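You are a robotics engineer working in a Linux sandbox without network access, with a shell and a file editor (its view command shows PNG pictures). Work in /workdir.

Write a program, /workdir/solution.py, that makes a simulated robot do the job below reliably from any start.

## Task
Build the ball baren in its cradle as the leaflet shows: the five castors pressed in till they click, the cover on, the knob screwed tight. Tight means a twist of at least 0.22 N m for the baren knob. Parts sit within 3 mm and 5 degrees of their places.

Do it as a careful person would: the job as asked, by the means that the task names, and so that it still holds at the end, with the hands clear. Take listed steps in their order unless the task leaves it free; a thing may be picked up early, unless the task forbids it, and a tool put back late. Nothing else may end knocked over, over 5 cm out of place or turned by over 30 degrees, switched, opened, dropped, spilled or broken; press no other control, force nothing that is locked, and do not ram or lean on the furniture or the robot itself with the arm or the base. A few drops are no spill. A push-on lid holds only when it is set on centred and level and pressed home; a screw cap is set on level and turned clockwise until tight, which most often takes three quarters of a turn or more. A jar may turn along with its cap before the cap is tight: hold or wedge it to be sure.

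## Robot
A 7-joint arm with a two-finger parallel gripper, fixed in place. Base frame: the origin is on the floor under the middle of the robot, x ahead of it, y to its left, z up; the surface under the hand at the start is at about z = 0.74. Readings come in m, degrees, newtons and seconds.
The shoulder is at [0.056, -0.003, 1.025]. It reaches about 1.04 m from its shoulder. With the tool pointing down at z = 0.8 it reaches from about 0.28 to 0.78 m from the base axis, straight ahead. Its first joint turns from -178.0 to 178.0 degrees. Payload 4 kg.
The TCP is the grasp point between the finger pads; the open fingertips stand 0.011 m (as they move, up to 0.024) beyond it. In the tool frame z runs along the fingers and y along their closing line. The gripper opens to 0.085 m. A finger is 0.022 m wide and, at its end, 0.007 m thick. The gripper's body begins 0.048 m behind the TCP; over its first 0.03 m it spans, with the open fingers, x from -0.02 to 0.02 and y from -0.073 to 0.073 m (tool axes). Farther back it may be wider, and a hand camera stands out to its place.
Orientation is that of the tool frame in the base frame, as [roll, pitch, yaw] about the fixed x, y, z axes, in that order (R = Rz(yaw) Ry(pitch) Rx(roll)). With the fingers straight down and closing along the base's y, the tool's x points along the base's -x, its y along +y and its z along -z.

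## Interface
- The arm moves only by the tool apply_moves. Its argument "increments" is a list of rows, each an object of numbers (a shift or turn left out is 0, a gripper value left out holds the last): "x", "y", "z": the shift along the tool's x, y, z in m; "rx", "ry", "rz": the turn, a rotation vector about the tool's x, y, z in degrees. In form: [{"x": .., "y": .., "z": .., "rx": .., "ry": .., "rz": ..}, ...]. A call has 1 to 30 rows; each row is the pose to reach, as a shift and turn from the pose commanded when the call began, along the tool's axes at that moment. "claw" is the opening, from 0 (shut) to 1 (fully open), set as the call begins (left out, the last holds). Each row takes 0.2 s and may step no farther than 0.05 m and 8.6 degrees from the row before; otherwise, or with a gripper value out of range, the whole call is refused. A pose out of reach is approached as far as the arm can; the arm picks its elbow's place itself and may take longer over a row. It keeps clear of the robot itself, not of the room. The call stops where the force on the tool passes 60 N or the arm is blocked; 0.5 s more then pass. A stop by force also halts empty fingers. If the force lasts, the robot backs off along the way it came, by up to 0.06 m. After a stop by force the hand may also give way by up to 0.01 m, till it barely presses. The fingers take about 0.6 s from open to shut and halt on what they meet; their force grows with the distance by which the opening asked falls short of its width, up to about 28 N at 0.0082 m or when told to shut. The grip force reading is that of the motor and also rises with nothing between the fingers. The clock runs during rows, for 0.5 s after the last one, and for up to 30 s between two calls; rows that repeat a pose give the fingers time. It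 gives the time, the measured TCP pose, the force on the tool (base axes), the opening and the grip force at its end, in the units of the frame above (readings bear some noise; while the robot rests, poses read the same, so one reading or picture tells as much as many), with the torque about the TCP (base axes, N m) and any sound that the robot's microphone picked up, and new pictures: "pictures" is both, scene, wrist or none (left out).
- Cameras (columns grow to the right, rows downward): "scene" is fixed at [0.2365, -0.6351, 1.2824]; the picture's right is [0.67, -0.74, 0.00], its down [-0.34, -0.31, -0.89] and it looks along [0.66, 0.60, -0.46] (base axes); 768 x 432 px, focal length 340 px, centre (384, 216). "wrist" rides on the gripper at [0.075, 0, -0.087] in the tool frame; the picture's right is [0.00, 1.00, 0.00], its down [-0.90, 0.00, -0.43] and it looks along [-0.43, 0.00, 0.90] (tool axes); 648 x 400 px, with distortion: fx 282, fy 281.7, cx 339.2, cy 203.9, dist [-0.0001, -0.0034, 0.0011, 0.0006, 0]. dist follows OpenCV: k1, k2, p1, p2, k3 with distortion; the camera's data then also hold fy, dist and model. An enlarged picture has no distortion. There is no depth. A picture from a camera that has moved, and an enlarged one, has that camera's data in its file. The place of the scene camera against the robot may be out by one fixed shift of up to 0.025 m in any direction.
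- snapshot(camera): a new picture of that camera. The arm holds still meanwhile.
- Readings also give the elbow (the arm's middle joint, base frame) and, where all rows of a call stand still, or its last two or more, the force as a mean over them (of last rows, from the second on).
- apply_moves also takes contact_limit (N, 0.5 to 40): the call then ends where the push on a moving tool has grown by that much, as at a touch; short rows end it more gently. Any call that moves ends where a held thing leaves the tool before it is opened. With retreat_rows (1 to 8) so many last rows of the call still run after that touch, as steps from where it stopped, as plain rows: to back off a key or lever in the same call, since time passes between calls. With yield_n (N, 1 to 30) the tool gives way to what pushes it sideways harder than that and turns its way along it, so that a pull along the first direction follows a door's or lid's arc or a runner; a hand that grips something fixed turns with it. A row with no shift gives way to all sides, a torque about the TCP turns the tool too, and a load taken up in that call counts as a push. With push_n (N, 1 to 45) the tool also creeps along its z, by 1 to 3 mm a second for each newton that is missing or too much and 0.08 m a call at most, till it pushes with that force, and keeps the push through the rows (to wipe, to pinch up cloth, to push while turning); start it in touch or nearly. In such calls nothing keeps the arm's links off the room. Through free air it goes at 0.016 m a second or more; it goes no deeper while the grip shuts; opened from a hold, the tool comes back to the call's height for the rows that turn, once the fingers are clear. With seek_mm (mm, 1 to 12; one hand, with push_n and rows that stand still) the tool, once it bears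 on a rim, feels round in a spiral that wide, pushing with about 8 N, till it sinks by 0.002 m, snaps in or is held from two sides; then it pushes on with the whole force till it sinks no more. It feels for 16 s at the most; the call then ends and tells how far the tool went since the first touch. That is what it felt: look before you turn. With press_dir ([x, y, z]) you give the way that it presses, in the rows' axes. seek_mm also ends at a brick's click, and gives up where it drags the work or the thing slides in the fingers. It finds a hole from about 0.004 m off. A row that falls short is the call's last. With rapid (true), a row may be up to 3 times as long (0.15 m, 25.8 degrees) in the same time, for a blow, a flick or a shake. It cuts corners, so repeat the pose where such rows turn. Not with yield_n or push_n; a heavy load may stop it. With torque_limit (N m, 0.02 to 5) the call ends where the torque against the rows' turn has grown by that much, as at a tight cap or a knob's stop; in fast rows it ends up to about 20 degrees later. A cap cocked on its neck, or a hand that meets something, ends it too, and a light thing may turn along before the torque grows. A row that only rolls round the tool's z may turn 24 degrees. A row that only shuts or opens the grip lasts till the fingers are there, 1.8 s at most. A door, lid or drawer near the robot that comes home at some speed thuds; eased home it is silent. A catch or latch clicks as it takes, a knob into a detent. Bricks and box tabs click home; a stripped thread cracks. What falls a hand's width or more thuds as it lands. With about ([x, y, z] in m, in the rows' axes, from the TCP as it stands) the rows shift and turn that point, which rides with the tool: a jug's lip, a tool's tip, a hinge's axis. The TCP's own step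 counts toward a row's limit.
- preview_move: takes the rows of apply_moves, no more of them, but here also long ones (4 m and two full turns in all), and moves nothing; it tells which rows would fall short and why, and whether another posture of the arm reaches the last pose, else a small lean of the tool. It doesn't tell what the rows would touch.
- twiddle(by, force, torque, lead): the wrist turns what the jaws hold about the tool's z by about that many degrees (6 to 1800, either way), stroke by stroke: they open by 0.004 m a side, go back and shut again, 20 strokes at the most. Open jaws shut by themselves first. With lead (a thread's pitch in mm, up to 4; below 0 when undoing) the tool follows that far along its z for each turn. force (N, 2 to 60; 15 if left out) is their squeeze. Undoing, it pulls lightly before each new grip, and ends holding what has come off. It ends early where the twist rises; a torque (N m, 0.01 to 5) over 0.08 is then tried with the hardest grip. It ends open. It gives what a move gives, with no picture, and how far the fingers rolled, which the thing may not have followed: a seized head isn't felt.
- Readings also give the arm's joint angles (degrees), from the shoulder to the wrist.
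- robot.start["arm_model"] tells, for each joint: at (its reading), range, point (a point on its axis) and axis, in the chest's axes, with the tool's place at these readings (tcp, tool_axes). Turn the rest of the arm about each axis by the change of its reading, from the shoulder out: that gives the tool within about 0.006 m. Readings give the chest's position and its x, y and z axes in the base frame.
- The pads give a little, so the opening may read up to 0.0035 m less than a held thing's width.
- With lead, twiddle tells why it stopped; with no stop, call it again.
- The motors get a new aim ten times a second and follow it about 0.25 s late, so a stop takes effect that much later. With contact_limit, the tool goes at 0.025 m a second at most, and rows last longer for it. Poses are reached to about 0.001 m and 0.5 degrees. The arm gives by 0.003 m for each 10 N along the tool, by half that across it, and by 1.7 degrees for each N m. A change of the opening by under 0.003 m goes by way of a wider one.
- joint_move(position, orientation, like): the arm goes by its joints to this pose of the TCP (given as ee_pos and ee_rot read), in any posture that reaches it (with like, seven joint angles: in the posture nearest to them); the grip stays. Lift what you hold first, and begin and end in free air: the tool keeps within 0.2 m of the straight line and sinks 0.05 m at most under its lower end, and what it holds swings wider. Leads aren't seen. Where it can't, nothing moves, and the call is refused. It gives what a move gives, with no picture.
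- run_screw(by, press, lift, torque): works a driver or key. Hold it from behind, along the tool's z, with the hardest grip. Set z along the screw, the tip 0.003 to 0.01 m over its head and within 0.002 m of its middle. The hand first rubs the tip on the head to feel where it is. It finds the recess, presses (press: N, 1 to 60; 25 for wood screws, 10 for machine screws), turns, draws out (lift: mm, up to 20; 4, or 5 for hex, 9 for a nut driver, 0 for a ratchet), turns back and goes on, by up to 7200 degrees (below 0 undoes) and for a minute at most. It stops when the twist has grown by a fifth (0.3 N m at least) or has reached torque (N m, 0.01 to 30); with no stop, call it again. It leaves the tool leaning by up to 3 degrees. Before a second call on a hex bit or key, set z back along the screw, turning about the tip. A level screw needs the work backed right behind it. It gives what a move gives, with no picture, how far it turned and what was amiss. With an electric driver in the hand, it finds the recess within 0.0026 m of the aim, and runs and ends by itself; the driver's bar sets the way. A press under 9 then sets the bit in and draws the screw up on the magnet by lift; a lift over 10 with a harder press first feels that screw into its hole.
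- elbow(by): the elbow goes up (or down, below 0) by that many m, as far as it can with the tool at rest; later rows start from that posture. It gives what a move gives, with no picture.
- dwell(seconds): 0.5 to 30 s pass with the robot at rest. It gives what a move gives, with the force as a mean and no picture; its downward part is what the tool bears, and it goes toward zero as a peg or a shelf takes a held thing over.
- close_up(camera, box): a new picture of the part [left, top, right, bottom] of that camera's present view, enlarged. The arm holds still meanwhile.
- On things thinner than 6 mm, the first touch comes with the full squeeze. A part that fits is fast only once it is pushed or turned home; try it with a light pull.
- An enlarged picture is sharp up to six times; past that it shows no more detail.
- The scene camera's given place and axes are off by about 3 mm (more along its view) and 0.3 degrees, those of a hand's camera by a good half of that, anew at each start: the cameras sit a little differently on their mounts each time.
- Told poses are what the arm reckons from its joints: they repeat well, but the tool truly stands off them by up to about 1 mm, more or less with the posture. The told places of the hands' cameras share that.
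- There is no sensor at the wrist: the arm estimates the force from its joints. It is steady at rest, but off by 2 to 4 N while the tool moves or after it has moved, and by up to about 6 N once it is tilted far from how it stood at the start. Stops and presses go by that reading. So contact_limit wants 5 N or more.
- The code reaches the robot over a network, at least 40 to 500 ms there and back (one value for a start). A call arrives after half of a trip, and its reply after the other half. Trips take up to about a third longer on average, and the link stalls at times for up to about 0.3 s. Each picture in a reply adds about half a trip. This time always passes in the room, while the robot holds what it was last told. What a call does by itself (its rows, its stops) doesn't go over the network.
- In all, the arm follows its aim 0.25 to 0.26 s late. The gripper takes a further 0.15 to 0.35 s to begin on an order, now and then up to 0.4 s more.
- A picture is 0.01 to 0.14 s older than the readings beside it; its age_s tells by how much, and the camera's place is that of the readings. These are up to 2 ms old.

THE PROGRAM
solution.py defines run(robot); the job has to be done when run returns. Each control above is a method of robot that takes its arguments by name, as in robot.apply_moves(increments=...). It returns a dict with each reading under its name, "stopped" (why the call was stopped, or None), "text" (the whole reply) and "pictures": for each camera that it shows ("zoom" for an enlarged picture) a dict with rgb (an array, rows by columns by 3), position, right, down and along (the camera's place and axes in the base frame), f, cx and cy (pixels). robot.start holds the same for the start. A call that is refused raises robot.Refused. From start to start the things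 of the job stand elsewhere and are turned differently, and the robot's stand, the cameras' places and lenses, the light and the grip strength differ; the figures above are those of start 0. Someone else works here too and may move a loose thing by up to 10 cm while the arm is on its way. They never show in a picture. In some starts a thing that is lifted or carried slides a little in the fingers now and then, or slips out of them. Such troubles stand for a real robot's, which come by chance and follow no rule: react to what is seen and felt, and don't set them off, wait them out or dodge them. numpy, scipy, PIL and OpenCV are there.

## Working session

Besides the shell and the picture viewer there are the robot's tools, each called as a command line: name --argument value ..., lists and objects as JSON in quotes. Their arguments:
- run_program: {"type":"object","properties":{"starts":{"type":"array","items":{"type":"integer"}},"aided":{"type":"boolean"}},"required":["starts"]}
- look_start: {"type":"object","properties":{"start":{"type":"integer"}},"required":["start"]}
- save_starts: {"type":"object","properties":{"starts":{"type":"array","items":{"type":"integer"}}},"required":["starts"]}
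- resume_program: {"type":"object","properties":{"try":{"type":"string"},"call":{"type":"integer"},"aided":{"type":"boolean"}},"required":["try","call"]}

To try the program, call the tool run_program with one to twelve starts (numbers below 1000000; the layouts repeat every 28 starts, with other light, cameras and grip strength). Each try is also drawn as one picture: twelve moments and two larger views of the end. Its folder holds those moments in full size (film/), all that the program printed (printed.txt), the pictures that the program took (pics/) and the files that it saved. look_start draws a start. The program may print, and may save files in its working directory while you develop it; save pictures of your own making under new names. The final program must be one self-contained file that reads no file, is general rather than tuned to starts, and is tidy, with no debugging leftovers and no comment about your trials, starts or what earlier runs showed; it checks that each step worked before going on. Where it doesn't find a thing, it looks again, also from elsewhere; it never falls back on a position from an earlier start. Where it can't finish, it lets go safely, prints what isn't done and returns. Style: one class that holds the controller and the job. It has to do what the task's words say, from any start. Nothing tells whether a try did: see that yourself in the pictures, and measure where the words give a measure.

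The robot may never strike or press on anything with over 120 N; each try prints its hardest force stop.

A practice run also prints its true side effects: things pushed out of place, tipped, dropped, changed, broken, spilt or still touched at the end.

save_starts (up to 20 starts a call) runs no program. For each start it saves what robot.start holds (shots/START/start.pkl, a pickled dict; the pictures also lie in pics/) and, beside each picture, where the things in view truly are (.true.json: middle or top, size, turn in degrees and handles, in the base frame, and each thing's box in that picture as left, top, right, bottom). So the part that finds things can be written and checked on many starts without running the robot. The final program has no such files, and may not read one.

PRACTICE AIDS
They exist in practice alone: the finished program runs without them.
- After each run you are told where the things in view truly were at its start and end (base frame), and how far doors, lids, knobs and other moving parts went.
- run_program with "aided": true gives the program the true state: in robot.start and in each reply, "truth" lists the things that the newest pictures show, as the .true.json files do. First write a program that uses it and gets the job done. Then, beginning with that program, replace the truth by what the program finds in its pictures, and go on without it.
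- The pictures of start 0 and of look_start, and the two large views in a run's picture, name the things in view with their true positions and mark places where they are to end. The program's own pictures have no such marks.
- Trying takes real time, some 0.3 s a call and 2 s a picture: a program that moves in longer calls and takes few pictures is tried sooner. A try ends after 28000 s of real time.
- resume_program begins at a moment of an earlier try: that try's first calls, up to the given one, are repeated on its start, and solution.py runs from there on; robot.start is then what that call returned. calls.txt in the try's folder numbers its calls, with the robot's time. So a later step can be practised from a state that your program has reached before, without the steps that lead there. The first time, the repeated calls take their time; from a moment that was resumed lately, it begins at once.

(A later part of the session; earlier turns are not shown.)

View /workdir/v/b.png

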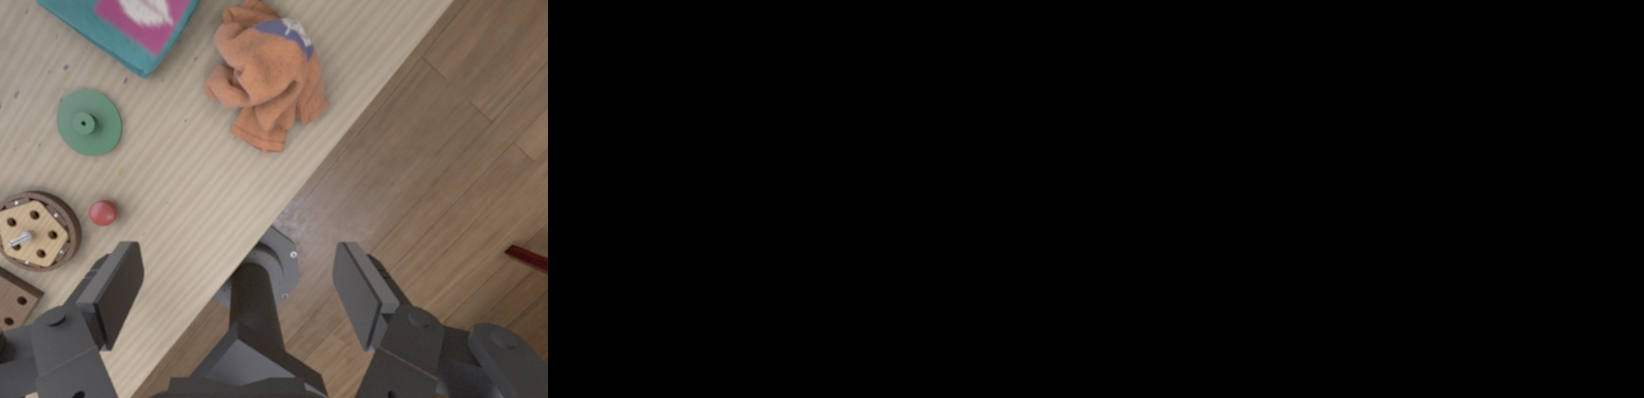

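```bash
cd /workdir && ls && ls src dev runs v && cat src/a_head.py src/b_geom.py src/c_find.py
```

```text
dev
mont.py
pics
runs
shots
solution.py
src
start0
v
dev:
base.py
e1.py
e2.py
e3.py
e4.py
e5.py
e6.py
e7.py
m1.py
m2.py
m3.py
m4.py
m5.py
m6.py
util.py

runs:
003_start3
004_start0
005_start0
006_start0
007_start0
008_start0
009_start0
010_start0
010_start26
010_start3
011_start0
011_start10
011_start12
011_start14
011_start17
011_start25
011_start3
011_start8

src:
a_head.py
b_geom.py
c_find.py

v:
a.png
b.png
"""Builds the ball baren: five castors clicked into the sole, the cover on, the knob tight."""
import itertools
from types import SimpleNamespace

import cv2
import numpy as np
from scipy import ndimage
from scipy.spatial.transform import Rotation

UP = np.array([0.0, 0.0, 1.0])
TABLE_Z = 0.74

# The arm, and the hand camera's place and its line of sight past the fingers in the tool frame.
UPPER_ARM, FOREARM, HAND = 0.4208, 0.3143, 0.3095
STROKE = 0.085
CAMERA = np.array([0.075, 0.0, -0.087])
GAZE = np.array([-0.208, 0.0, 0.978])

# The sole in its cradle; heights of what stands on it count from its top face.
SOLE_HEIGHT = 0.026
CRADLE_RADIUS = 0.075
HOLE_CIRCLE, HOLE_RADIUS = 0.038, 0.0093
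STUD_HEIGHT = 0.047

# The loose parts are turned bodies. profile: (radius, height) in mm from foot to top, with
# height 0 in the middle of the band that the fingers grip. rests: the ways in which one can
# lie on a flat surface, as its axis' angle from the vertical.
CASTOR = SimpleNamespace(
    name="castor", width=0.024, rests=(0, 74, 90, 180),
    profile=0.001 * np.array([(0, -21.5), (1.85, -21.2), (3.5, -20.4), (4.8, -19.1),
                              (5.65, -17.5), (7.5, -17.5), (9, -16), (9, -5.5), (12, -5.5),
                              (12, 4.5), (11, 5.5), (0, 5.5)]))
COVER = SimpleNamespace(
    name="cover", width=0.034, rests=(0,),
    profile=0.001 * np.array([(4.5, -14), (54, -14), (54, -8), (17, -8), (17, 8), (4.5, 8),
                              (4.5, -14)]))
KNOB = SimpleNamespace(
    name="knob", width=0.046, rests=(0, 90, 180),
    profile=0.001 * np.array([(0, -18), (15, -18), (15, -10), (23, -10), (23, 10),
                              (16, 13), (8, 14.5), (0, 15)]))


def unit(v):
    return v / (np.linalg.norm(v, axis=-1, keepdims=True) + 1e-12)


def heading(angle):
    """The level unit vector(s) at that azimuth, in radians."""
    return np.stack([np.cos(angle), np.sin(angle), np.zeros_like(angle, float)], -1)


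def turn(vector):
    return Rotation.from_rotvec(vector).as_matrix()


def swing(a, b):
    """The rotation vector of the shortest turn from direction a to direction b."""
    across = np.cross(a, b)
    return unit(across) * np.arctan2(np.linalg.norm(across), a @ b)


def angle_between(a, b):
    return np.degrees(np.arccos(np.clip(np.sum(a * b, -1), -1, 1)))


def frame_about(z, towards):
    """Axes (as columns) with the given z and with x as near to `towards` as it can be."""
    y = np.cross(z, towards)
    if np.linalg.norm(y) < 1e-9:
        y = np.cross(z, np.eye(3)[np.argmin(np.abs(z))])
    y = unit(y)
    return np.column_stack([np.cross(y, z), y, z])


def pointing_down(azimuth, lean=0.0):
    """Tool axes with the camera's side at that azimuth and the fingers leant towards it."""
    return frame_about(-UP, heading(azimuth)) @ turn([0, lean, 0])


def project(view, points):
    local = (points - view.position) @ view.axes
    return local[..., :2] / np.maximum(local[..., 2:], 1e-4) * view.f + view.centre


def sample(view, points):
    """The picture's colours at a two-dimensional array of points; NaN outside of it."""
    return cv2.remap(view.image, project(view, points).astype(np.float32), None,
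                     cv2.INTER_LINEAR, borderValue=(np.nan,) * 3)


def at_height(view, point, z):
    """Where the line of sight to the point is at the height z."""
    ray = point - view.position
    return view.position + ray * (z - view.position[2]) / ray[..., 2:]


def rest_height(kind, axis):
    """How far the middle of a part is above its lowest point."""
    radius, height = kind.profile.T
    return np.max(radius * np.hypot(axis[0], axis[1]) - height * axis[2])


def outline(kind, centre, axis, eye):
    """Points and tangents of the creases and silhouettes that a part shows to the eye."""
    axes = frame_about(axis, eye - centre)
    local_eye = (eye - centre) @ axes
    corners = kind.profile
    size = corners[:, 0].max()
    spacing = size / 8
    sides = np.diff(corners, axis=0)
    along = unit(sides)
    normals = along[:, ::-1] * [1, -1]
    # A side faces the eye where gain * cos(azimuth) + bias is positive.
    gain = normals[:, 0] * local_eye[0] + 1e-12
    bias = normals[:, 1] * local_eye[2] - np.sum(normals * corners[:-1], 1)
    rows = []
    for i, (radius, height) in enumerate(corners[:-1]):
        if i:
            a = np.linspace(0, 2 * np.pi, int(2 * np.pi * radius / spacing), endpoint=False)
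            before, after = (gain[k] * np.cos(a) + bias[k] > 0 for k in (i - 1, i))
            shown = before | after if along[i - 1] @ along[i] < 0.85 else before != after
            rows += [(radius, height, b, 0, 0, 1) for b in a[shown]]
        if abs(bias[i]) < abs(gain[i]):
            a = np.arccos(-bias[i] / gain[i])
            count = max(1, round(np.linalg.norm(sides[i]) / spacing))
            rows += [(*(corners[i] + sides[i] * (k + 0.5) / count), b, *along[i], 0)
                     for k in range(count) for b in (a, -a)]
    radius, height, a, outward, upward, around = np.array(rows).T[..., None]
    spoke = heading(a[:, 0])
    points = radius * spoke + height * UP
    tangents = outward * spoke + upward * UP + around * np.cross(UP, spoke)
    rays = unit(local_eye - points)
    way = points[:, None] + rays[:, None] * size * np.geomspace(0.03, 2.5, 16)[:, None]
    skin = corners[:np.argmax(corners[:, 1]) + 1]
    girth = np.interp(way[..., 2], skin[:, 1], skin[:, 0], left=0, right=0)
    seen = ~np.any(np.hypot(way[..., 0], way[..., 1]) < girth - 0.005 * size, 1)
    seen &= np.abs(np.sum(rays * tangents, 1)) < 0.93
    return centre + points[seen] @ axes.T, tangents[seen] @ axes.T


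def seek_edges(view, points, tangents, span):
    """Looks across each contour point for an edge: gives the way, the distance and a weight."""
    across = unit(np.cross(points - view.position, tangents))
    pixel = np.linalg.norm(points.mean(0) - view.position) / view.f
    step = max(0.6 * pixel, span / 20)
    count = int(max(span / step, 3)) + 1
    offsets = step * np.arange(-count, count + 1)
    lines = points[:, None] + offsets[:, None] * across[:, None]
    colours = np.mean([sample(view, lines + k * 1.5 * pixel * tangents[:, None])
                       for k in range(-2, 3)], 0)
    colours /= colours.mean(1, keepdims=True)
    slope = np.nan_to_num(np.linalg.norm(np.gradient(colours, axis=1), axis=2)) * pixel / step
    left, middle, right = slope[:, :-2], slope[:, 1:-1], slope[:, 2:]
    strength = middle ** 2 / (middle ** 2 + view.faint ** 2) * (middle >= np.maximum(left, right))
    nearness = np.exp(-(offsets[1:-1] / offsets[-1]) ** 2)
    best = np.arange(len(points)), np.argmax(strength * nearness, 1)
    bend = np.maximum((2 * middle - left - right)[best], 1e-9)
    between = np.clip(0.5 * (right - left)[best] / bend, -0.5, 0.5)
    return across, offsets[1:-1][best[1]] + between * step, strength[best]


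def robust_step(jacobian, distances, weights, scale, drift, sigma):
    """A least-squares step that discounts stray edges and keeps drift + step near zero."""
    step = np.zeros(jacobian.shape[1])
    stiffness = (scale / sigma) ** 2
    for _ in range(4):
        w = weights / (1 + ((distances - jacobian @ step) / scale) ** 2) ** 2
        step = np.linalg.solve(jacobian.T * w @ jacobian + np.diag(stiffness),
                               jacobian.T * w @ distances - stiffness * drift)
    return step


def fit_part(views, kind, centre, axis, sigma=(0.02, 0.02, 0.02, 0.5, 0.5, 0.5)):
    """Draws a part's outline onto the nearest edges; score is the share of it that they bear out."""
    size = kind.profile[:, 0].max()
    drift = np.zeros(6)
    for span in size * np.array([0.16, 0.12, 0.08, 0.06, 0.04, 0.04]):
        jacobian, distances, weights = [], [], []
        for view in views:
            points, tangents = outline(kind, centre, axis, view.position)
            across, distance, weight = seek_edges(view, points, tangents, span)
            jacobian.append(np.hstack([across, np.cross(points - centre, across)]))
            distances.append(distance)
            weights.append(weight)
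        jacobian, distances, weights = map(np.concatenate, (jacobian, distances, weights))
        step = robust_step(jacobian, distances, weights, span / 2, drift, np.array(sigma))
        drift += step
        centre, axis = centre + step[:3], turn(step[3:]) @ axis
    pixel = np.linalg.norm(centre - views[0].position) / views[0].f
    misses = (distances - jacobian @ step) / max(0.025 * size, 0.8 * pixel)
    return SimpleNamespace(kind=kind, centre=centre, axis=axis,
                           score=np.mean(weights * np.exp(-misses ** 2)))


def make_view(picture, mount):
    """A picture with its camera, corrected by mount: shift and turn in its own axes, lens scale."""
    axes = np.column_stack([picture["right"], picture["down"], picture["along"]])
    # Contrasts are taken as ratios; the offset keeps the grain of dark places from counting.
    image = cv2.GaussianBlur(picture["rgb"].astype(np.float32), (0, 0), 0.7) + 20
    return SimpleNamespace(image=image, position=picture["position"] + axes @ mount[:3],
                           axes=axes @ turn(mount[3:6]), f=picture["f"] * (1 + mount[6]), faint=0.012,
                           centre=np.array([picture["cx"], picture["cy"]]))


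def top_view(view, centre, half, cell):
    """The picture laid onto the level plane through centre (rows along x), and its points."""
    steps = np.arange(-half, half + cell / 2, cell)
    points = centre + steps[:, None, None] * [1, 0, 0] + steps[:, None] * [0, 1, 0]
    return sample(view, points), points


def hole_places(centre, phase):
    return centre + HOLE_CIRCLE * heading(phase + np.arange(5) * 2 * np.pi / 5)


def spot_sole(view, around, half, cell):
    """The best ring of five dark holes in a picture: (contrast, centre, phase)."""
    image, points = top_view(view, around, half, cell)
    a = np.linspace(0, 2 * np.pi, 8, endpoint=False)

    def shifted(values, offset):
        return np.roll(values, np.round(-offset[:2] / cell).astype(int), (0, 1))

    red = cv2.GaussianBlur(np.log(image[..., 0]), (0, 0), 0.001 / cell)
    contrast = np.min([shifted(red, 1.45 * HOLE_RADIUS * d) - shifted(red, 0.55 * HOLE_RADIUS * d)
                       for d in heading(a)], 0)
    contrast = cv2.GaussianBlur(np.maximum(np.nan_to_num(contrast), 0), (0, 0), 0.0015 / cell)
    best = (-1.0, None, None)
    for phase in np.radians(np.arange(0, 72, 3)):
        holes = [shifted(contrast, offset) for offset in hole_places(np.zeros(3), phase)]
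        score = np.sort(holes, 0)[:3].mean(0)
        at = np.unravel_index(np.argmax(score), score.shape)
        if score[at] > best[0]:
            best = (score[at], points[at], phase)
    return best


def fit_sole(pictures, centre, phase, fs=0.007, div=4):
    """Fits the sole's holes and the camera's mount together: (centre, phase, mount, score)."""
    a = np.linspace(0, 2 * np.pi, 32, endpoint=False)
    tangents = np.tile(heading(a + np.pi / 2), (5, 1))

    def rims(at, angle):
        return (hole_places(at, angle)[:, None] + HOLE_RADIUS * heading(a)).reshape(-1, 3)

    sigma = np.array([1, 1, 0.003, 1, 0.002, 0.002, 0.003, 0.004, 0.004, 0.004, fs]) / div
    state = np.zeros(11)
    spots = [spot_sole(make_view(p, state[4:]), centre, 0.07, 0.0007)[1:] for p in pictures]
    for span in (0.003, 0.002, 0.0015, 0.001):
        jacobian, distances, weights = [], [], []
        points = rims(centre + state[:3], phase + state[3])
        for picture, spot in zip(pictures, spots):
            view = make_view(picture, state[4:])
            start = points if state.any() else rims(*spot)
            across, distance, weight = seek_edges(view, start, tangents, span)
            ray, way = (points - view.position) @ view.axes, across @ view.axes
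            jacobian.append(np.hstack([across, np.cross(points - centre, across)[:, 2:], -way,
                                       np.cross(way, ray), -way[:, 2:] * ray[:, 2:]]))
            distances.append(distance + np.sum((start - points) * across, 1))
            weights.append(weight)
        jacobian, distances, weights = map(np.concatenate, (jacobian, distances, weights))
        step = robust_step(jacobian, distances, weights, span / 2 if state.any() else span,
                           state, sigma if state.any() else 6 * sigma)
        state += step
    score = np.mean(weights * np.exp(-((distances - jacobian @ step) / 0.0007) ** 2))
    return centre + state[:3], phase + state[3], state[4:], score
```

```bash
cd /workdir && cat dev/base.py dev/e7.py dev/util.py dev/m6.py mont.py
```

```text
import math, pickle, json
import numpy as np, cv2
from scipy.spatial.transform import Rotation as Rot

def down(yaw):
    """tool pointing down; yaw = azimuth of the way the camera looks (-tool x)"""
    c, s = math.cos(math.radians(yaw)), math.sin(math.radians(yaw))
    return np.array([[-c, -s, 0], [-s, c, 0], [0, 0, -1.0]])

class Base:
    def __init__(self, robot):
        self.r = robot
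        self.last = robot.start
        self.sync()
        self.n = 0
    def sync(self):
        self.p = np.array(self.last['ee_pos'], float)
        self.R = Rot.from_euler('xyz', self.last['ee_rot'], degrees=True).as_matrix()
    def rows(self, p, R, step=0.04, turn=8.0):
        d = self.R.T @ (np.array(p) - self.p)
        rv = Rot.from_matrix(self.R.T @ R).as_rotvec(degrees=True)
        n = max(1, math.ceil(np.linalg.norm(d) / step), math.ceil(np.linalg.norm(rv) / turn))
        return [dict(zip(('x','y','z','rx','ry','rz'), map(float, np.r_[d, rv] * k / n))) for k in range(1, n + 1)]
    def go(self, p, R=None, step=0.04, turn=8.0, claw=None, verbose=False, **kw):
        R = self.R if R is None else R
        while True:
            rows = self.rows(p, R, step, turn)
            if claw is not None: kw['claw'] = claw
            self.last = self.r.apply_moves(increments=rows[:30], **kw)
            if verbose or 'reach' in self.last['text']: print(self.last['text'])
            self.sync()
            if len(rows) <= 30 or self.last['stopped']: return self.last
    def call(self, name, **kw):
        self.last = getattr(self.r, name)(**kw); self.sync(); return self.last
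    def extra(self):
        std = ('time','ee_','ft_','moment','opening','grasp_','joint','elbow','chest')
        return ' | '.join(l for l in self.last['text'].split('\n') if not l.startswith(std))
    def brief(self, tag=''):
        l = self.last
        print(tag, 't', l['time'], 'p', l['ee_pos'], 'r', l['ee_rot'], 'F', l['ft_force'], 'M', l['moment'], 'o', l['opening'], 'g', l['grasp_force'], l['stopped'], self.extra())
    def proj(self, pic, P):
        d = np.array(P) - pic['position']
        z = d @ pic['along']
        return np.array([pic['cx'] + pic['f'] * (d @ pic['right']) / z, pic['cy'] + pic.get('fy', pic['f']) * (d @ pic['down']) / z])
    def snap(self, cam='wrist'):
        return self.r.snapshot(camera=cam)['pictures'][cam]
    def zoom(self, pic, P, w, cam='wrist'):
        u, v = self.proj(pic, P)
        H, W = pic['rgb'].shape[:2]
        h = w * H / W
        l = min(max(u - w / 2, 0), W - w); t = min(max(v - h / 2, 0), H - h)
        return self.r.close_up(camera=cam, box=[int(l), int(t), int(l + w), int(t + h)])

def pose(yaw, tilt=0):
    """yaw as in down(); tilt>0 swings the fingers toward the camera's side (camera rises)"""
    return down(yaw) @ Rot.from_euler('y', tilt, degrees=True).as_matrix()
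def eul(R): return [float(v) for v in Rot.from_matrix(R).as_euler('xyz', degrees=True)]
class D(Base):
    def __init__(self, robot):
        super().__init__(robot)
        m = robot.start['arm_model']
        self.shoulder = np.array(robot.start['chest position']) + [m['point'][0][0], m['point'][0][1], m['point'][1][2]]
        self.mount = np.zeros(6)
    def go(self, *a, **k):
        super().go(*a, **k)
        if abs(self.last['joint angles'][2]) > 35 and abs(self.last['joint angles'][6]) < 60:
            print('before', self.last['joint angles'], self.last['time']); self.call('elbow', by=0.2); self.brief('elbow'); print('after', self.last['joint angles'])
    def az(self, p): return math.atan2(*(p - self.shoulder)[1::-1])
    def eye(self):
        A = self.R @ np.array([[0,1,0],[-0.9026,0,-0.4305],[-0.4305,0,0.9026]]).T
        w = self.r.start['pictures']['wrist']
        return SimpleNamespace(position=self.p + self.R @ CAMERA, axes=A, f=w['f'], centre=np.array([w['cx'], w['cy']]))
    def shot(self, P, half):
        e = self.eye(); uv = project(e, P); size = np.array([648, 400.])
        h = np.clip(2 * half * e.f / ((P - e.position) @ e.axes[:, 2]), 67, 400)
        wh = size * h / 400
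        lo = np.clip(uv - wh / 2, 0, size - wh)
        r = self.r.close_up(camera='wrist', box=[int(round(v)) for v in (*lo, *(lo + wh))])
        z = r['pictures']['zoom']; z['truth'] = r.get('truth'); z['tool'] = (self.p, self.R)
        return z
    def aim(self, P, dist, twist, lean):
        R = pointing_down(self.az(P) + math.radians(twist), math.radians(lean))
        return P - R @ (CAMERA + dist * GAZE), R

def run(robot):
    b = D(robot)
    out = dict(find=[], cal=[], survey=[], parts=[])
    b.go([*b.p[:2], 1.09])
    a0 = b.az(b.p)
    p = b.shoulder + 0.48 * heading(a0); p[2] = 1.1
    try:
        b.call('joint_move', position=p.tolist(), orientation=eul(pointing_down(a0, 0.2)), like=[math.degrees(a0), 10, 0, 85, 0, 70, 0])
    except robot.Refused as e: print('refused', e)
    b.brief(); print(b.last['joint angles'])
    best = (0,)
    for d in (0, 40, 80):
        a = a0 - np.sign(a0) * math.radians(d)
        P = b.shoulder + 0.57 * heading(a); P[2] = 0.766
        b.go(*b.aim(P, 0.46, 0, 12))
        z = b.shot(P, 0.33); out['find'].append(z)
        best = spot_sole(make_view(z, b.mount), P, 0.45, 0.002); print('spot', best)
        if best[0] > 0.25: break
    S = best[1]
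    for dist, twist, lean in ((0.32, 0, 12), (0.2, -85, 0), (0.21, 0, 35), (0.2, 85, 0)):
        b.go(*b.aim(S, dist, twist, lean)); out['cal'].append(b.shot(S, 0.062))
    S, ph, b.mount, sc = fit_sole(out['cal'], S, best[2]); print('sole', S, ph, b.mount * 1000, sc)
    out.update(sole=(S, ph), mount=b.mount)
    b.go(*b.aim(S, 0.38, 0, 12))
    a0 = b.az(S); flip = 1
    for r, ds in ((0.58, (0, 18, 36)), (0.76, (28, 14, 0, -14, -28)), (0.58, (-18, -36)), (0.40, (-42, -14, 14, 42))):
        for d in ds:
            P = b.shoulder + r * heading(a0 + math.radians(d)); P[2] = 0.74
            b.go(*b.aim(P, 0.40, 0, 0 if r < 0.5 else 10 if r < 0.7 else 18)); out['survey'].append(b.shot(P, 0.15))
    things = {}
    for z in out['survey']:
        for t in z['truth']:
            if t['name'] in ('ball castor', 'baren knob', 'baren cover'): things[tuple(t['centre'])] = t
    for c, t in sorted(things.items(), key=lambda x: -b.az(np.array(x[0]))):
        P = np.array(c); r = np.linalg.norm((P - b.shoulder)[:2])
        b.go(*b.aim(P, 0.27, 0, 12 if r < 0.6 else 35))
        out['parts'].append((t, b.shot(P, 0.035 if 'castor' in t['name'] else 0.05 if 'knob' in t['name'] else 0.08)))
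    pickle.dump(out, open('data.pkl', 'wb'))
    if abs(S[0] - 0.595) < 0.003 and (0.515, -0.207, 0.756) in things:
        c = [0.515, -0.207]
        b.go([*c, 0.9], down(160)); b.go([*c, 0.82], down(160)); b.go([*c, 0.78], down(160))
        b.call('apply_moves', increments=[{'z': 0}], claw=0)
        b.go([*c, 1.0]); b.go([0.42, -0.42, 1.2], down(50)); b.brief()
        b.zoom(robot.start['pictures']['scene'], b.p + [0, 0, -0.02], 140, 'scene')
        b.go([0.42, -0.42, 1.22], pose(50, -25)); b.brief()
        b.zoom(robot.start['pictures']['scene'], b.p + [0, 0, -0.02], 140, 'scene')
        b.go([0.42, -0.42, 1.22], pose(50, -55)); b.brief()
        b.zoom(robot.start['pictures']['scene'], b.p + [0, 0, -0.02], 140, 'scene')
import json, numpy as np, cv2
def load(path):
    path=path.replace('.png','')
    d=json.load(open(path+'.json'))
    p={k:(np.array(v,float) if isinstance(v,list) else v) for k,v in d.items()}
    p['rgb']=cv2.imread(path+'.png')[:,:,::-1].copy()
    return p
def proj(p,P):
    d=np.asarray(P,float)-p['position']; z=d@p['along']
    return np.stack([p['cx']+p['f']*(d@p['right'])/z,p['cy']+p.get('fy',p['f'])*(d@p['down'])/z],-1)
def plane(p,o,a,b,half,res):
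    """resample picture on plane o + u a + v b"""
    g=np.arange(-half,half+res/2,res)
    P=np.array(o)+g[None,:,None]*np.array(a)-g[:,None,None]*np.array(b)
    uv=proj(p,P).astype(np.float32)
    return cv2.remap(p['rgb'][:,:,::-1].copy(),uv[...,0],uv[...,1],cv2.INTER_CUBIC)
def grid(im,half,res,step=0.005):
    im=im.copy(); n=im.shape[0]
    for k in range(-int(half/step),int(half/step)+1):
        c=int(round((k*step+half)/res))
        im[c%n,::4]=(0,255,255); im[::4,c%n]=(0,255,255)
        cv2.putText(im,f'{k*step*1000:.0f}',(c+2,12),0,0.4,(0,255,255)); cv2.putText(im,f'{-k*step*1000:.0f}',(2,c-2),0,0.4,(0,255,255))
    return im
def side(p,o,half,res,step=0.005):
    d=np.array(o)-p['position']; d[2]=0; d/=np.linalg.norm(d)
    a=np.cross(d,[0,0,1.])
    return grid(plane(p,o,a,[0,0,1.],half,res),half,res,step)
def lib(*names):
    import glob
    ns={}
    files=[f for f in sorted(glob.glob('/workdir/src/*.py')) if not names or f.split('/')[-1][0] in names]
    for f in files: exec(compile(open(f).read(),f,'exec'),ns)
    from types import SimpleNamespace
    L=SimpleNamespace(**ns); L.ns=ns
    return L
def bgr(view): return np.clip(view.image-20,0,255).astype(np.uint8)[:,:,::-1].copy()
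def draw(L,view,part,im=None,col=(0,255,255),r=1):
    im=bgr(view) if im is None else im
    P,T=L.outline(part.kind,part.centre,part.axis,view.position)
    for u,v in L.project(view,P): cv2.circle(im,(int(u*16),int(v*16)),int(r*16),col,-1,cv2.LINE_AA,4)
    return im
def tile(ims,cols,size=None,labels=None):
    if size: ims=[cv2.resize(i,size,interpolation=cv2.INTER_AREA) for i in ims]
    h=max(i.shape[0] for i in ims);w=max(i.shape[1] for i in ims)
    M=np.zeros(((len(ims)+cols-1)//cols*h,cols*w,3),np.uint8)
    for k,i in enumerate(ims):
        M[k//cols*h:k//cols*h+i.shape[0],k%cols*w:k%cols*w+i.shape[1]]=i
        if labels: cv2.putText(M,labels[k],(k%cols*w+2,k//cols*h+12),0,0.4,(0,255,255),1)
    return M
from util import *
import pickle,glob,sys
d=pickle.load(open(sorted(glob.glob('runs/*_start3/data.pkl'))[-1],'rb'))
ims=[z['rgb'][:,:,::-1] for z in d['find']+d['survey']+[p[1] for p in d['parts']]]
cv2.imwrite('v/a.png',tile(ims,6,(324,200)))
f=sorted(glob.glob(sorted(glob.glob('runs/*_start0'))[-1]+'/pics/*zoom.png'))[-3:]
cv2.imwrite('v/b.png',tile([(255*(cv2.imread(x)[:,100:700]/255.)**0.6).astype(np.uint8) for x in f],3))
import sys,cv2,numpy as np
def mont(files,out,cols=2,scale=1.0):
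    ims=[cv2.imread(f) for f in files]
    h=max(i.shape[0] for i in ims);w=max(i.shape[1] for i in ims)
    rows=(len(ims)+cols-1)//cols
    M=np.zeros((rows*h,cols*w,3),np.uint8)
    for k,(i,f) in enumerate(zip(ims,files)):
        i=i.copy()
        cv2.putText(i,f[-40:],(4,14),0,0.45,(0,255,255),1)
        M[k//cols*h:k//cols*h+i.shape[0],k%cols*w:k%cols*w+i.shape[1]]=i
    if scale!=1: M=cv2.resize(M,None,fx=scale,fy=scale,interpolation=cv2.INTER_AREA)
    cv2.imwrite(out,M)
if __name__=='__main__':
    mont(sys.argv[4:],sys.argv[1],int(sys.argv[2]),float(sys.argv[3]))
```

```bash
cd /workdir && sed -i 's/self.mount = np.zeros(6)/self.mount = np.zeros(7)/' dev/e7.py && cat src/a_head.py src/b_geom.py src/c_find.py dev/base.py dev/e7.py | sed 's/^import math, pickle, json/import math, pickle, json, builtins\nLOG=open("log.txt","w",buffering=1)\ndef print(*a): builtins.print(*a,file=LOG)/' > solution.py && python3 -c "import ast;ast.parse(open('solution.py').read())"; df -h /workdir | tail -1; du -sh runs
```

```text
/dev/vda        252G  1.6G   80G   2% /
198M	runs
```

run_program --starts '[0,3]' --aided true

```text
start 0: the program ran to its end; ended at 79 s after 67 calls; force stops 0; side effects: baren knob is still touched; picture: runs/012_start0/film.png
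truly, at the start (base frame, m): baren cover middle [0.617, -0.32, 0.751], turned 99.0 degrees; ball castor middle [0.689, 0.045, 0.754], turned -115.0 degrees; ball castor middle [0.637, 0.197, 0.754], turned 177.0 degrees; ball castor middle [0.408, -0.079, 0.754], turned 120.0 degrees; ball castor middle [0.709, -0.101, 0.754], turned -26.0 degrees; ball castor middle [0.457, -0.096, 0.754], turned -134.0 degrees; baren knob middle [0.515, -0.207, 0.756], turned 154.0 degrees; orange t-shirt middle [0.425, -0.556, 0.772], its own corners (two of the hem, then the upper outer ends) [[0.457, -0.577, 0.741], [0.457, -0.558, 0.743], [0.409, -0.465, 0.741], [0.489, -0.617, 0.746]], the middle of its top edge [0.314, -0.59, 0.744], 21% lying open
truly, at the end (base frame, m): baren cover middle [0.617, -0.32, 0.751], turned 99.0 degrees; ball castor middle [0.689, 0.045, 0.754], turned -115.0 degrees; ball castor middle [0.637, 0.197, 0.754], turned 177.0 degrees; ball castor middle [0.408, -0.079, 0.754], turned 120.0 degrees; ball castor middle [0.709, -0.101, 0.754], turned -26.0 degrees; ball castor middle [0.457, -0.096, 0.754], turned -134.0 degrees; baren knob middle [0.424, -0.405, 1.165], turned 50.0 degrees; orange t-shirt middle [0.425, -0.556, 0.772], its own corners (two of the hem, then the upper outer ends) [[0.457, -0.577, 0.741], [0.457, -0.558, 0.743], [0.409, -0.465, 0.741], [0.489, -0.617, 0.746]], the middle of its top edge [0.314, -0.59, 0.744], 21% lying open

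start 3: the program ran to its end; ended at 77 s after 56 calls; force stops 0; side effects: none; picture: runs/012_start3/film.png
truly, at the start (base frame, m): baren cover middle [0.445, -0.17, 0.751], turned -20.0 degrees; ball castor middle [0.463, 0.236, 0.754], turned -15.0 degrees; ball castor middle [0.716, 0.132, 0.754], turned -64.0 degrees; ball castor middle [0.595, 0.193, 0.751], turned 7.0 degrees; ball castor middle [0.712, -0.028, 0.754], turned -103.0 degrees; ball castor middle [0.659, 0.018, 0.752], turned -93.0 degrees; baren knob middle [0.461, -0.359, 0.756], turned 90.0 degrees; orange t-shirt middle [0.425, -0.556, 0.772], its own corners (two of the hem, then the upper outer ends) [[0.457, -0.577, 0.741], [0.457, -0.558, 0.743], [0.409, -0.465, 0.741], [0.489, -0.617, 0.746]], the middle of its top edge [0.314, -0.59, 0.744], 21% lying open
truly, at the end (base frame, m): baren cover middle [0.445, -0.17, 0.751], turned -20.0 degrees; ball castor middle [0.716, 0.132, 0.754], turned -64.0 degrees; ball castor middle [0.595, 0.193, 0.751], turned 7.0 degrees; ball castor middle [0.712, -0.028, 0.754], turned -103.0 degrees; ball castor middle [0.659, 0.018, 0.752], turned -93.0 degrees; baren knob middle [0.461, -0.359, 0.756], turned 90.0 degrees; orange t-shirt middle [0.425, -0.556, 0.772], its own corners (two of the hem, then the upper outer ends) [[0.457, -0.577, 0.741], [0.457, -0.558, 0.743], [0.409, -0.465, 0.741], [0.489, -0.617, 0.746]], the middle of its top edge [0.314, -0.59, 0.744], 21% lying open; baren sole middle [0.6, -0.1, 0.784], turned -90.0 degrees; folded teal t-shirt middle [0.675, -0.524, 0.771], turned -89.0 degrees; folded teal t-shirt middle [0.685, -0.52, 0.75], turned -91.0 degrees
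```

```bash
cd /workdir && cut -c1-260 runs/012_start0/log.txt; cut -c1-260 runs/012_start3/log.txt; python3 dev/m6.py
```

```text
 t 8.4 p [0.3476, -0.3846, 1.1005] r [-179.8, -11.3, -53.3] F [0.2, -0.5, 1.1] M [0.03, 0.1, 0.16] o 0.0852 g 0.0 None 
[-52.7, 14.6, 1.1, 80.5, -0.5, 73.6, 0.5]
spot (np.float32(0.39109316), array([ 0.59571877, -0.10421078,  0.766     ]), np.float64(0.0))
before [-44.8, 57.9, -65.7, 78.6, 52.4, 76.4, 51.9] 22.7
elbow t 25.1 p [0.5862, -0.136, 0.8749] r [-180.0, 0.2, 73.9] F [-0.5, 0.1, -1.2] M [-0.05, -0.04, 0.02] o 0.0852 g 0.1 None out of reach, approached as far as the arm can: row 1
after [-24.0, 41.9, -17.0, 79.7, 13.2, 60.3, 78.5]
sole [ 0.59555751 -0.10091199  0.76536824] -0.0018167743358969456 [ 1.26539183  1.12789047 -0.47506939 -0.2501094  -0.892997   -0.28201107
 -0.41810167] 0.9198366566523942
time: 76.8
ee_pos: [0.4247, -0.4052, 1.1882]
ee_rot: [-179.9, -0.3, -124.0]
ft_force: [1.1, 0.1, -1.8]
moment: [-0.04, 0.14, 0.09]
opening: 0.0456
grasp_force: 27.7
joint angles: [-48.0, 39.2, -0.2, 23.0, 0.5, 117.6, -75.9]
elbow: [0.2341, -0.201, 1.3509]
out of reach, approached as far as the arm can: row 14 (row 14: joint 6 at its end (1 is at the shoulder); short by 0.019 m and 6.0 degrees)
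joints allow a turn about the tool's z of: [100.0, -250.0]
chest position: [0.0, -0.0, 1.0249]
chest axes: [[1.0, 0.0, 0.0], [0.0, 1.0, 0.0], [0.0, 0.0, 1.0]]
 t 76.8 p [0.4247, -0.4052, 1.1882] r [-179.9, -0.3, -124.0] F [1.1, 0.1, -1.8] M [-0.04, 0.14, 0.09] o 0.0456 g 27.7 None out of reach, approached as far as the arm can: row 14 (row 14: joint 6 at its end (1 is at the shoulder); short by 0.019 m and 6.0 degre
time: 77.6
ee_pos: [0.424, -0.4061, 1.1877]
ee_rot: [-179.6, 1.0, -124.1]
ft_force: [0.8, 0.0, -0.7]
moment: [-0.05, 0.29, 0.15]
opening: 0.0456
grasp_force: 27.8
joint angles: [-49.1, 39.3, -0.8, 23.0, -0.7, 117.6, -75.9]
elbow: [0.2299, -0.205, 1.351]
out of reach, approached as far as the arm can: row 1 (row 1: joint 6 at its end (1 is at the shoulder); short by 0.008 m and 5.0 degrees)
joints allow a turn about the tool's z of: [100.0, -250.0]
chest position: [0.0, -0.0, 1.0249]
chest axes: [[1.0, 0.0, 0.0001], [0.0, 1.0, 0.0001], [-0.0001, -0.0001, 1.0]]
 t 77.6 p [0.424, -0.4061, 1.1877] r [-179.6, 1.0, -124.1] F [0.8, 0.0, -0.7] M [-0.05, 0.29, 0.15] o 0.0456 g 27.8 None out of reach, approached as far as the arm can: row 1 (row 1: joint 6 at its end (1 is at the shoulder); short by 0.008 m and 5.0 degrees)
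time: 78.4
ee_pos: [0.4231, -0.4054, 1.1884]
ee_rot: [-179.2, 2.6, -124.0]
ft_force: [1.0, -0.2, -0.2]
moment: [0.1, 0.31, 0.23]
opening: 0.0456
grasp_force: 27.9
joint angles: [-50.1, 39.2, -1.5, 23.1, -2.0, 117.6, -76.0]
elbow: [0.2261, -0.2068, 1.3511]
out of reach, approached as far as the arm can: row 1 (row 1: joint 6 at its end (1 is at the shoulder); short by 0.005 m and 6.0 degrees)
joints allow a turn about the tool's z of: [100.0, -260.0]
chest position: [0.0, -0.0, 1.0249]
chest axes: [[1.0, 0.0, 0.0], [0.0, 1.0, 0.0], [0.0, 0.0, 1.0]]
 t 78.4 p [0.4231, -0.4054, 1.1884] r [-179.2, 2.6, -124.0] F [1.0, -0.2, -0.2] M [0.1, 0.31, 0.23] o 0.0456 g 27.9 None out of reach, approached as far as the arm can: row 1 (row 1: joint 6 at its end (1 is at the shoulder); short by 0.005 m and 6.0 degrees)
 t 8.1 p [0.3257, -0.4001, 1.0996] r [180.0, -11.3, -56.5] F [-0.9, 1.3, 0.2] M [-0.05, -0.03, 0.04] o 0.0853 g 0.0 None 
[-55.3, 14.7, 1.7, 80.6, -0.6, 73.5, 0.6]
spot (np.float32(0.30995655), array([ 0.59541386, -0.10271149,  0.766     ]), np.float64(0.0))
before [-45.8, 59.7, -69.0, 78.6, 54.9, 78.2, 50.6] 24.6
elbow t 27.2 p [0.5854, -0.1358, 0.8744] r [-179.8, -0.3, 73.8] F [-0.1, -0.2, -0.9] M [0.26, 0.03, -0.08] o 0.0853 g 0.1 None out of reach, approached as far as the arm can: row 1
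after [-26.2, 42.5, -20.4, 79.7, 15.3, 60.7, 76.9]
sole [ 0.59425003 -0.1000826   0.76568876] -0.004952061758212971 [ 0.57708962  0.66012631 -2.71389329  0.30481948  0.09330614 -0.04271078
 -2.70452753] 0.9857389869766366
```

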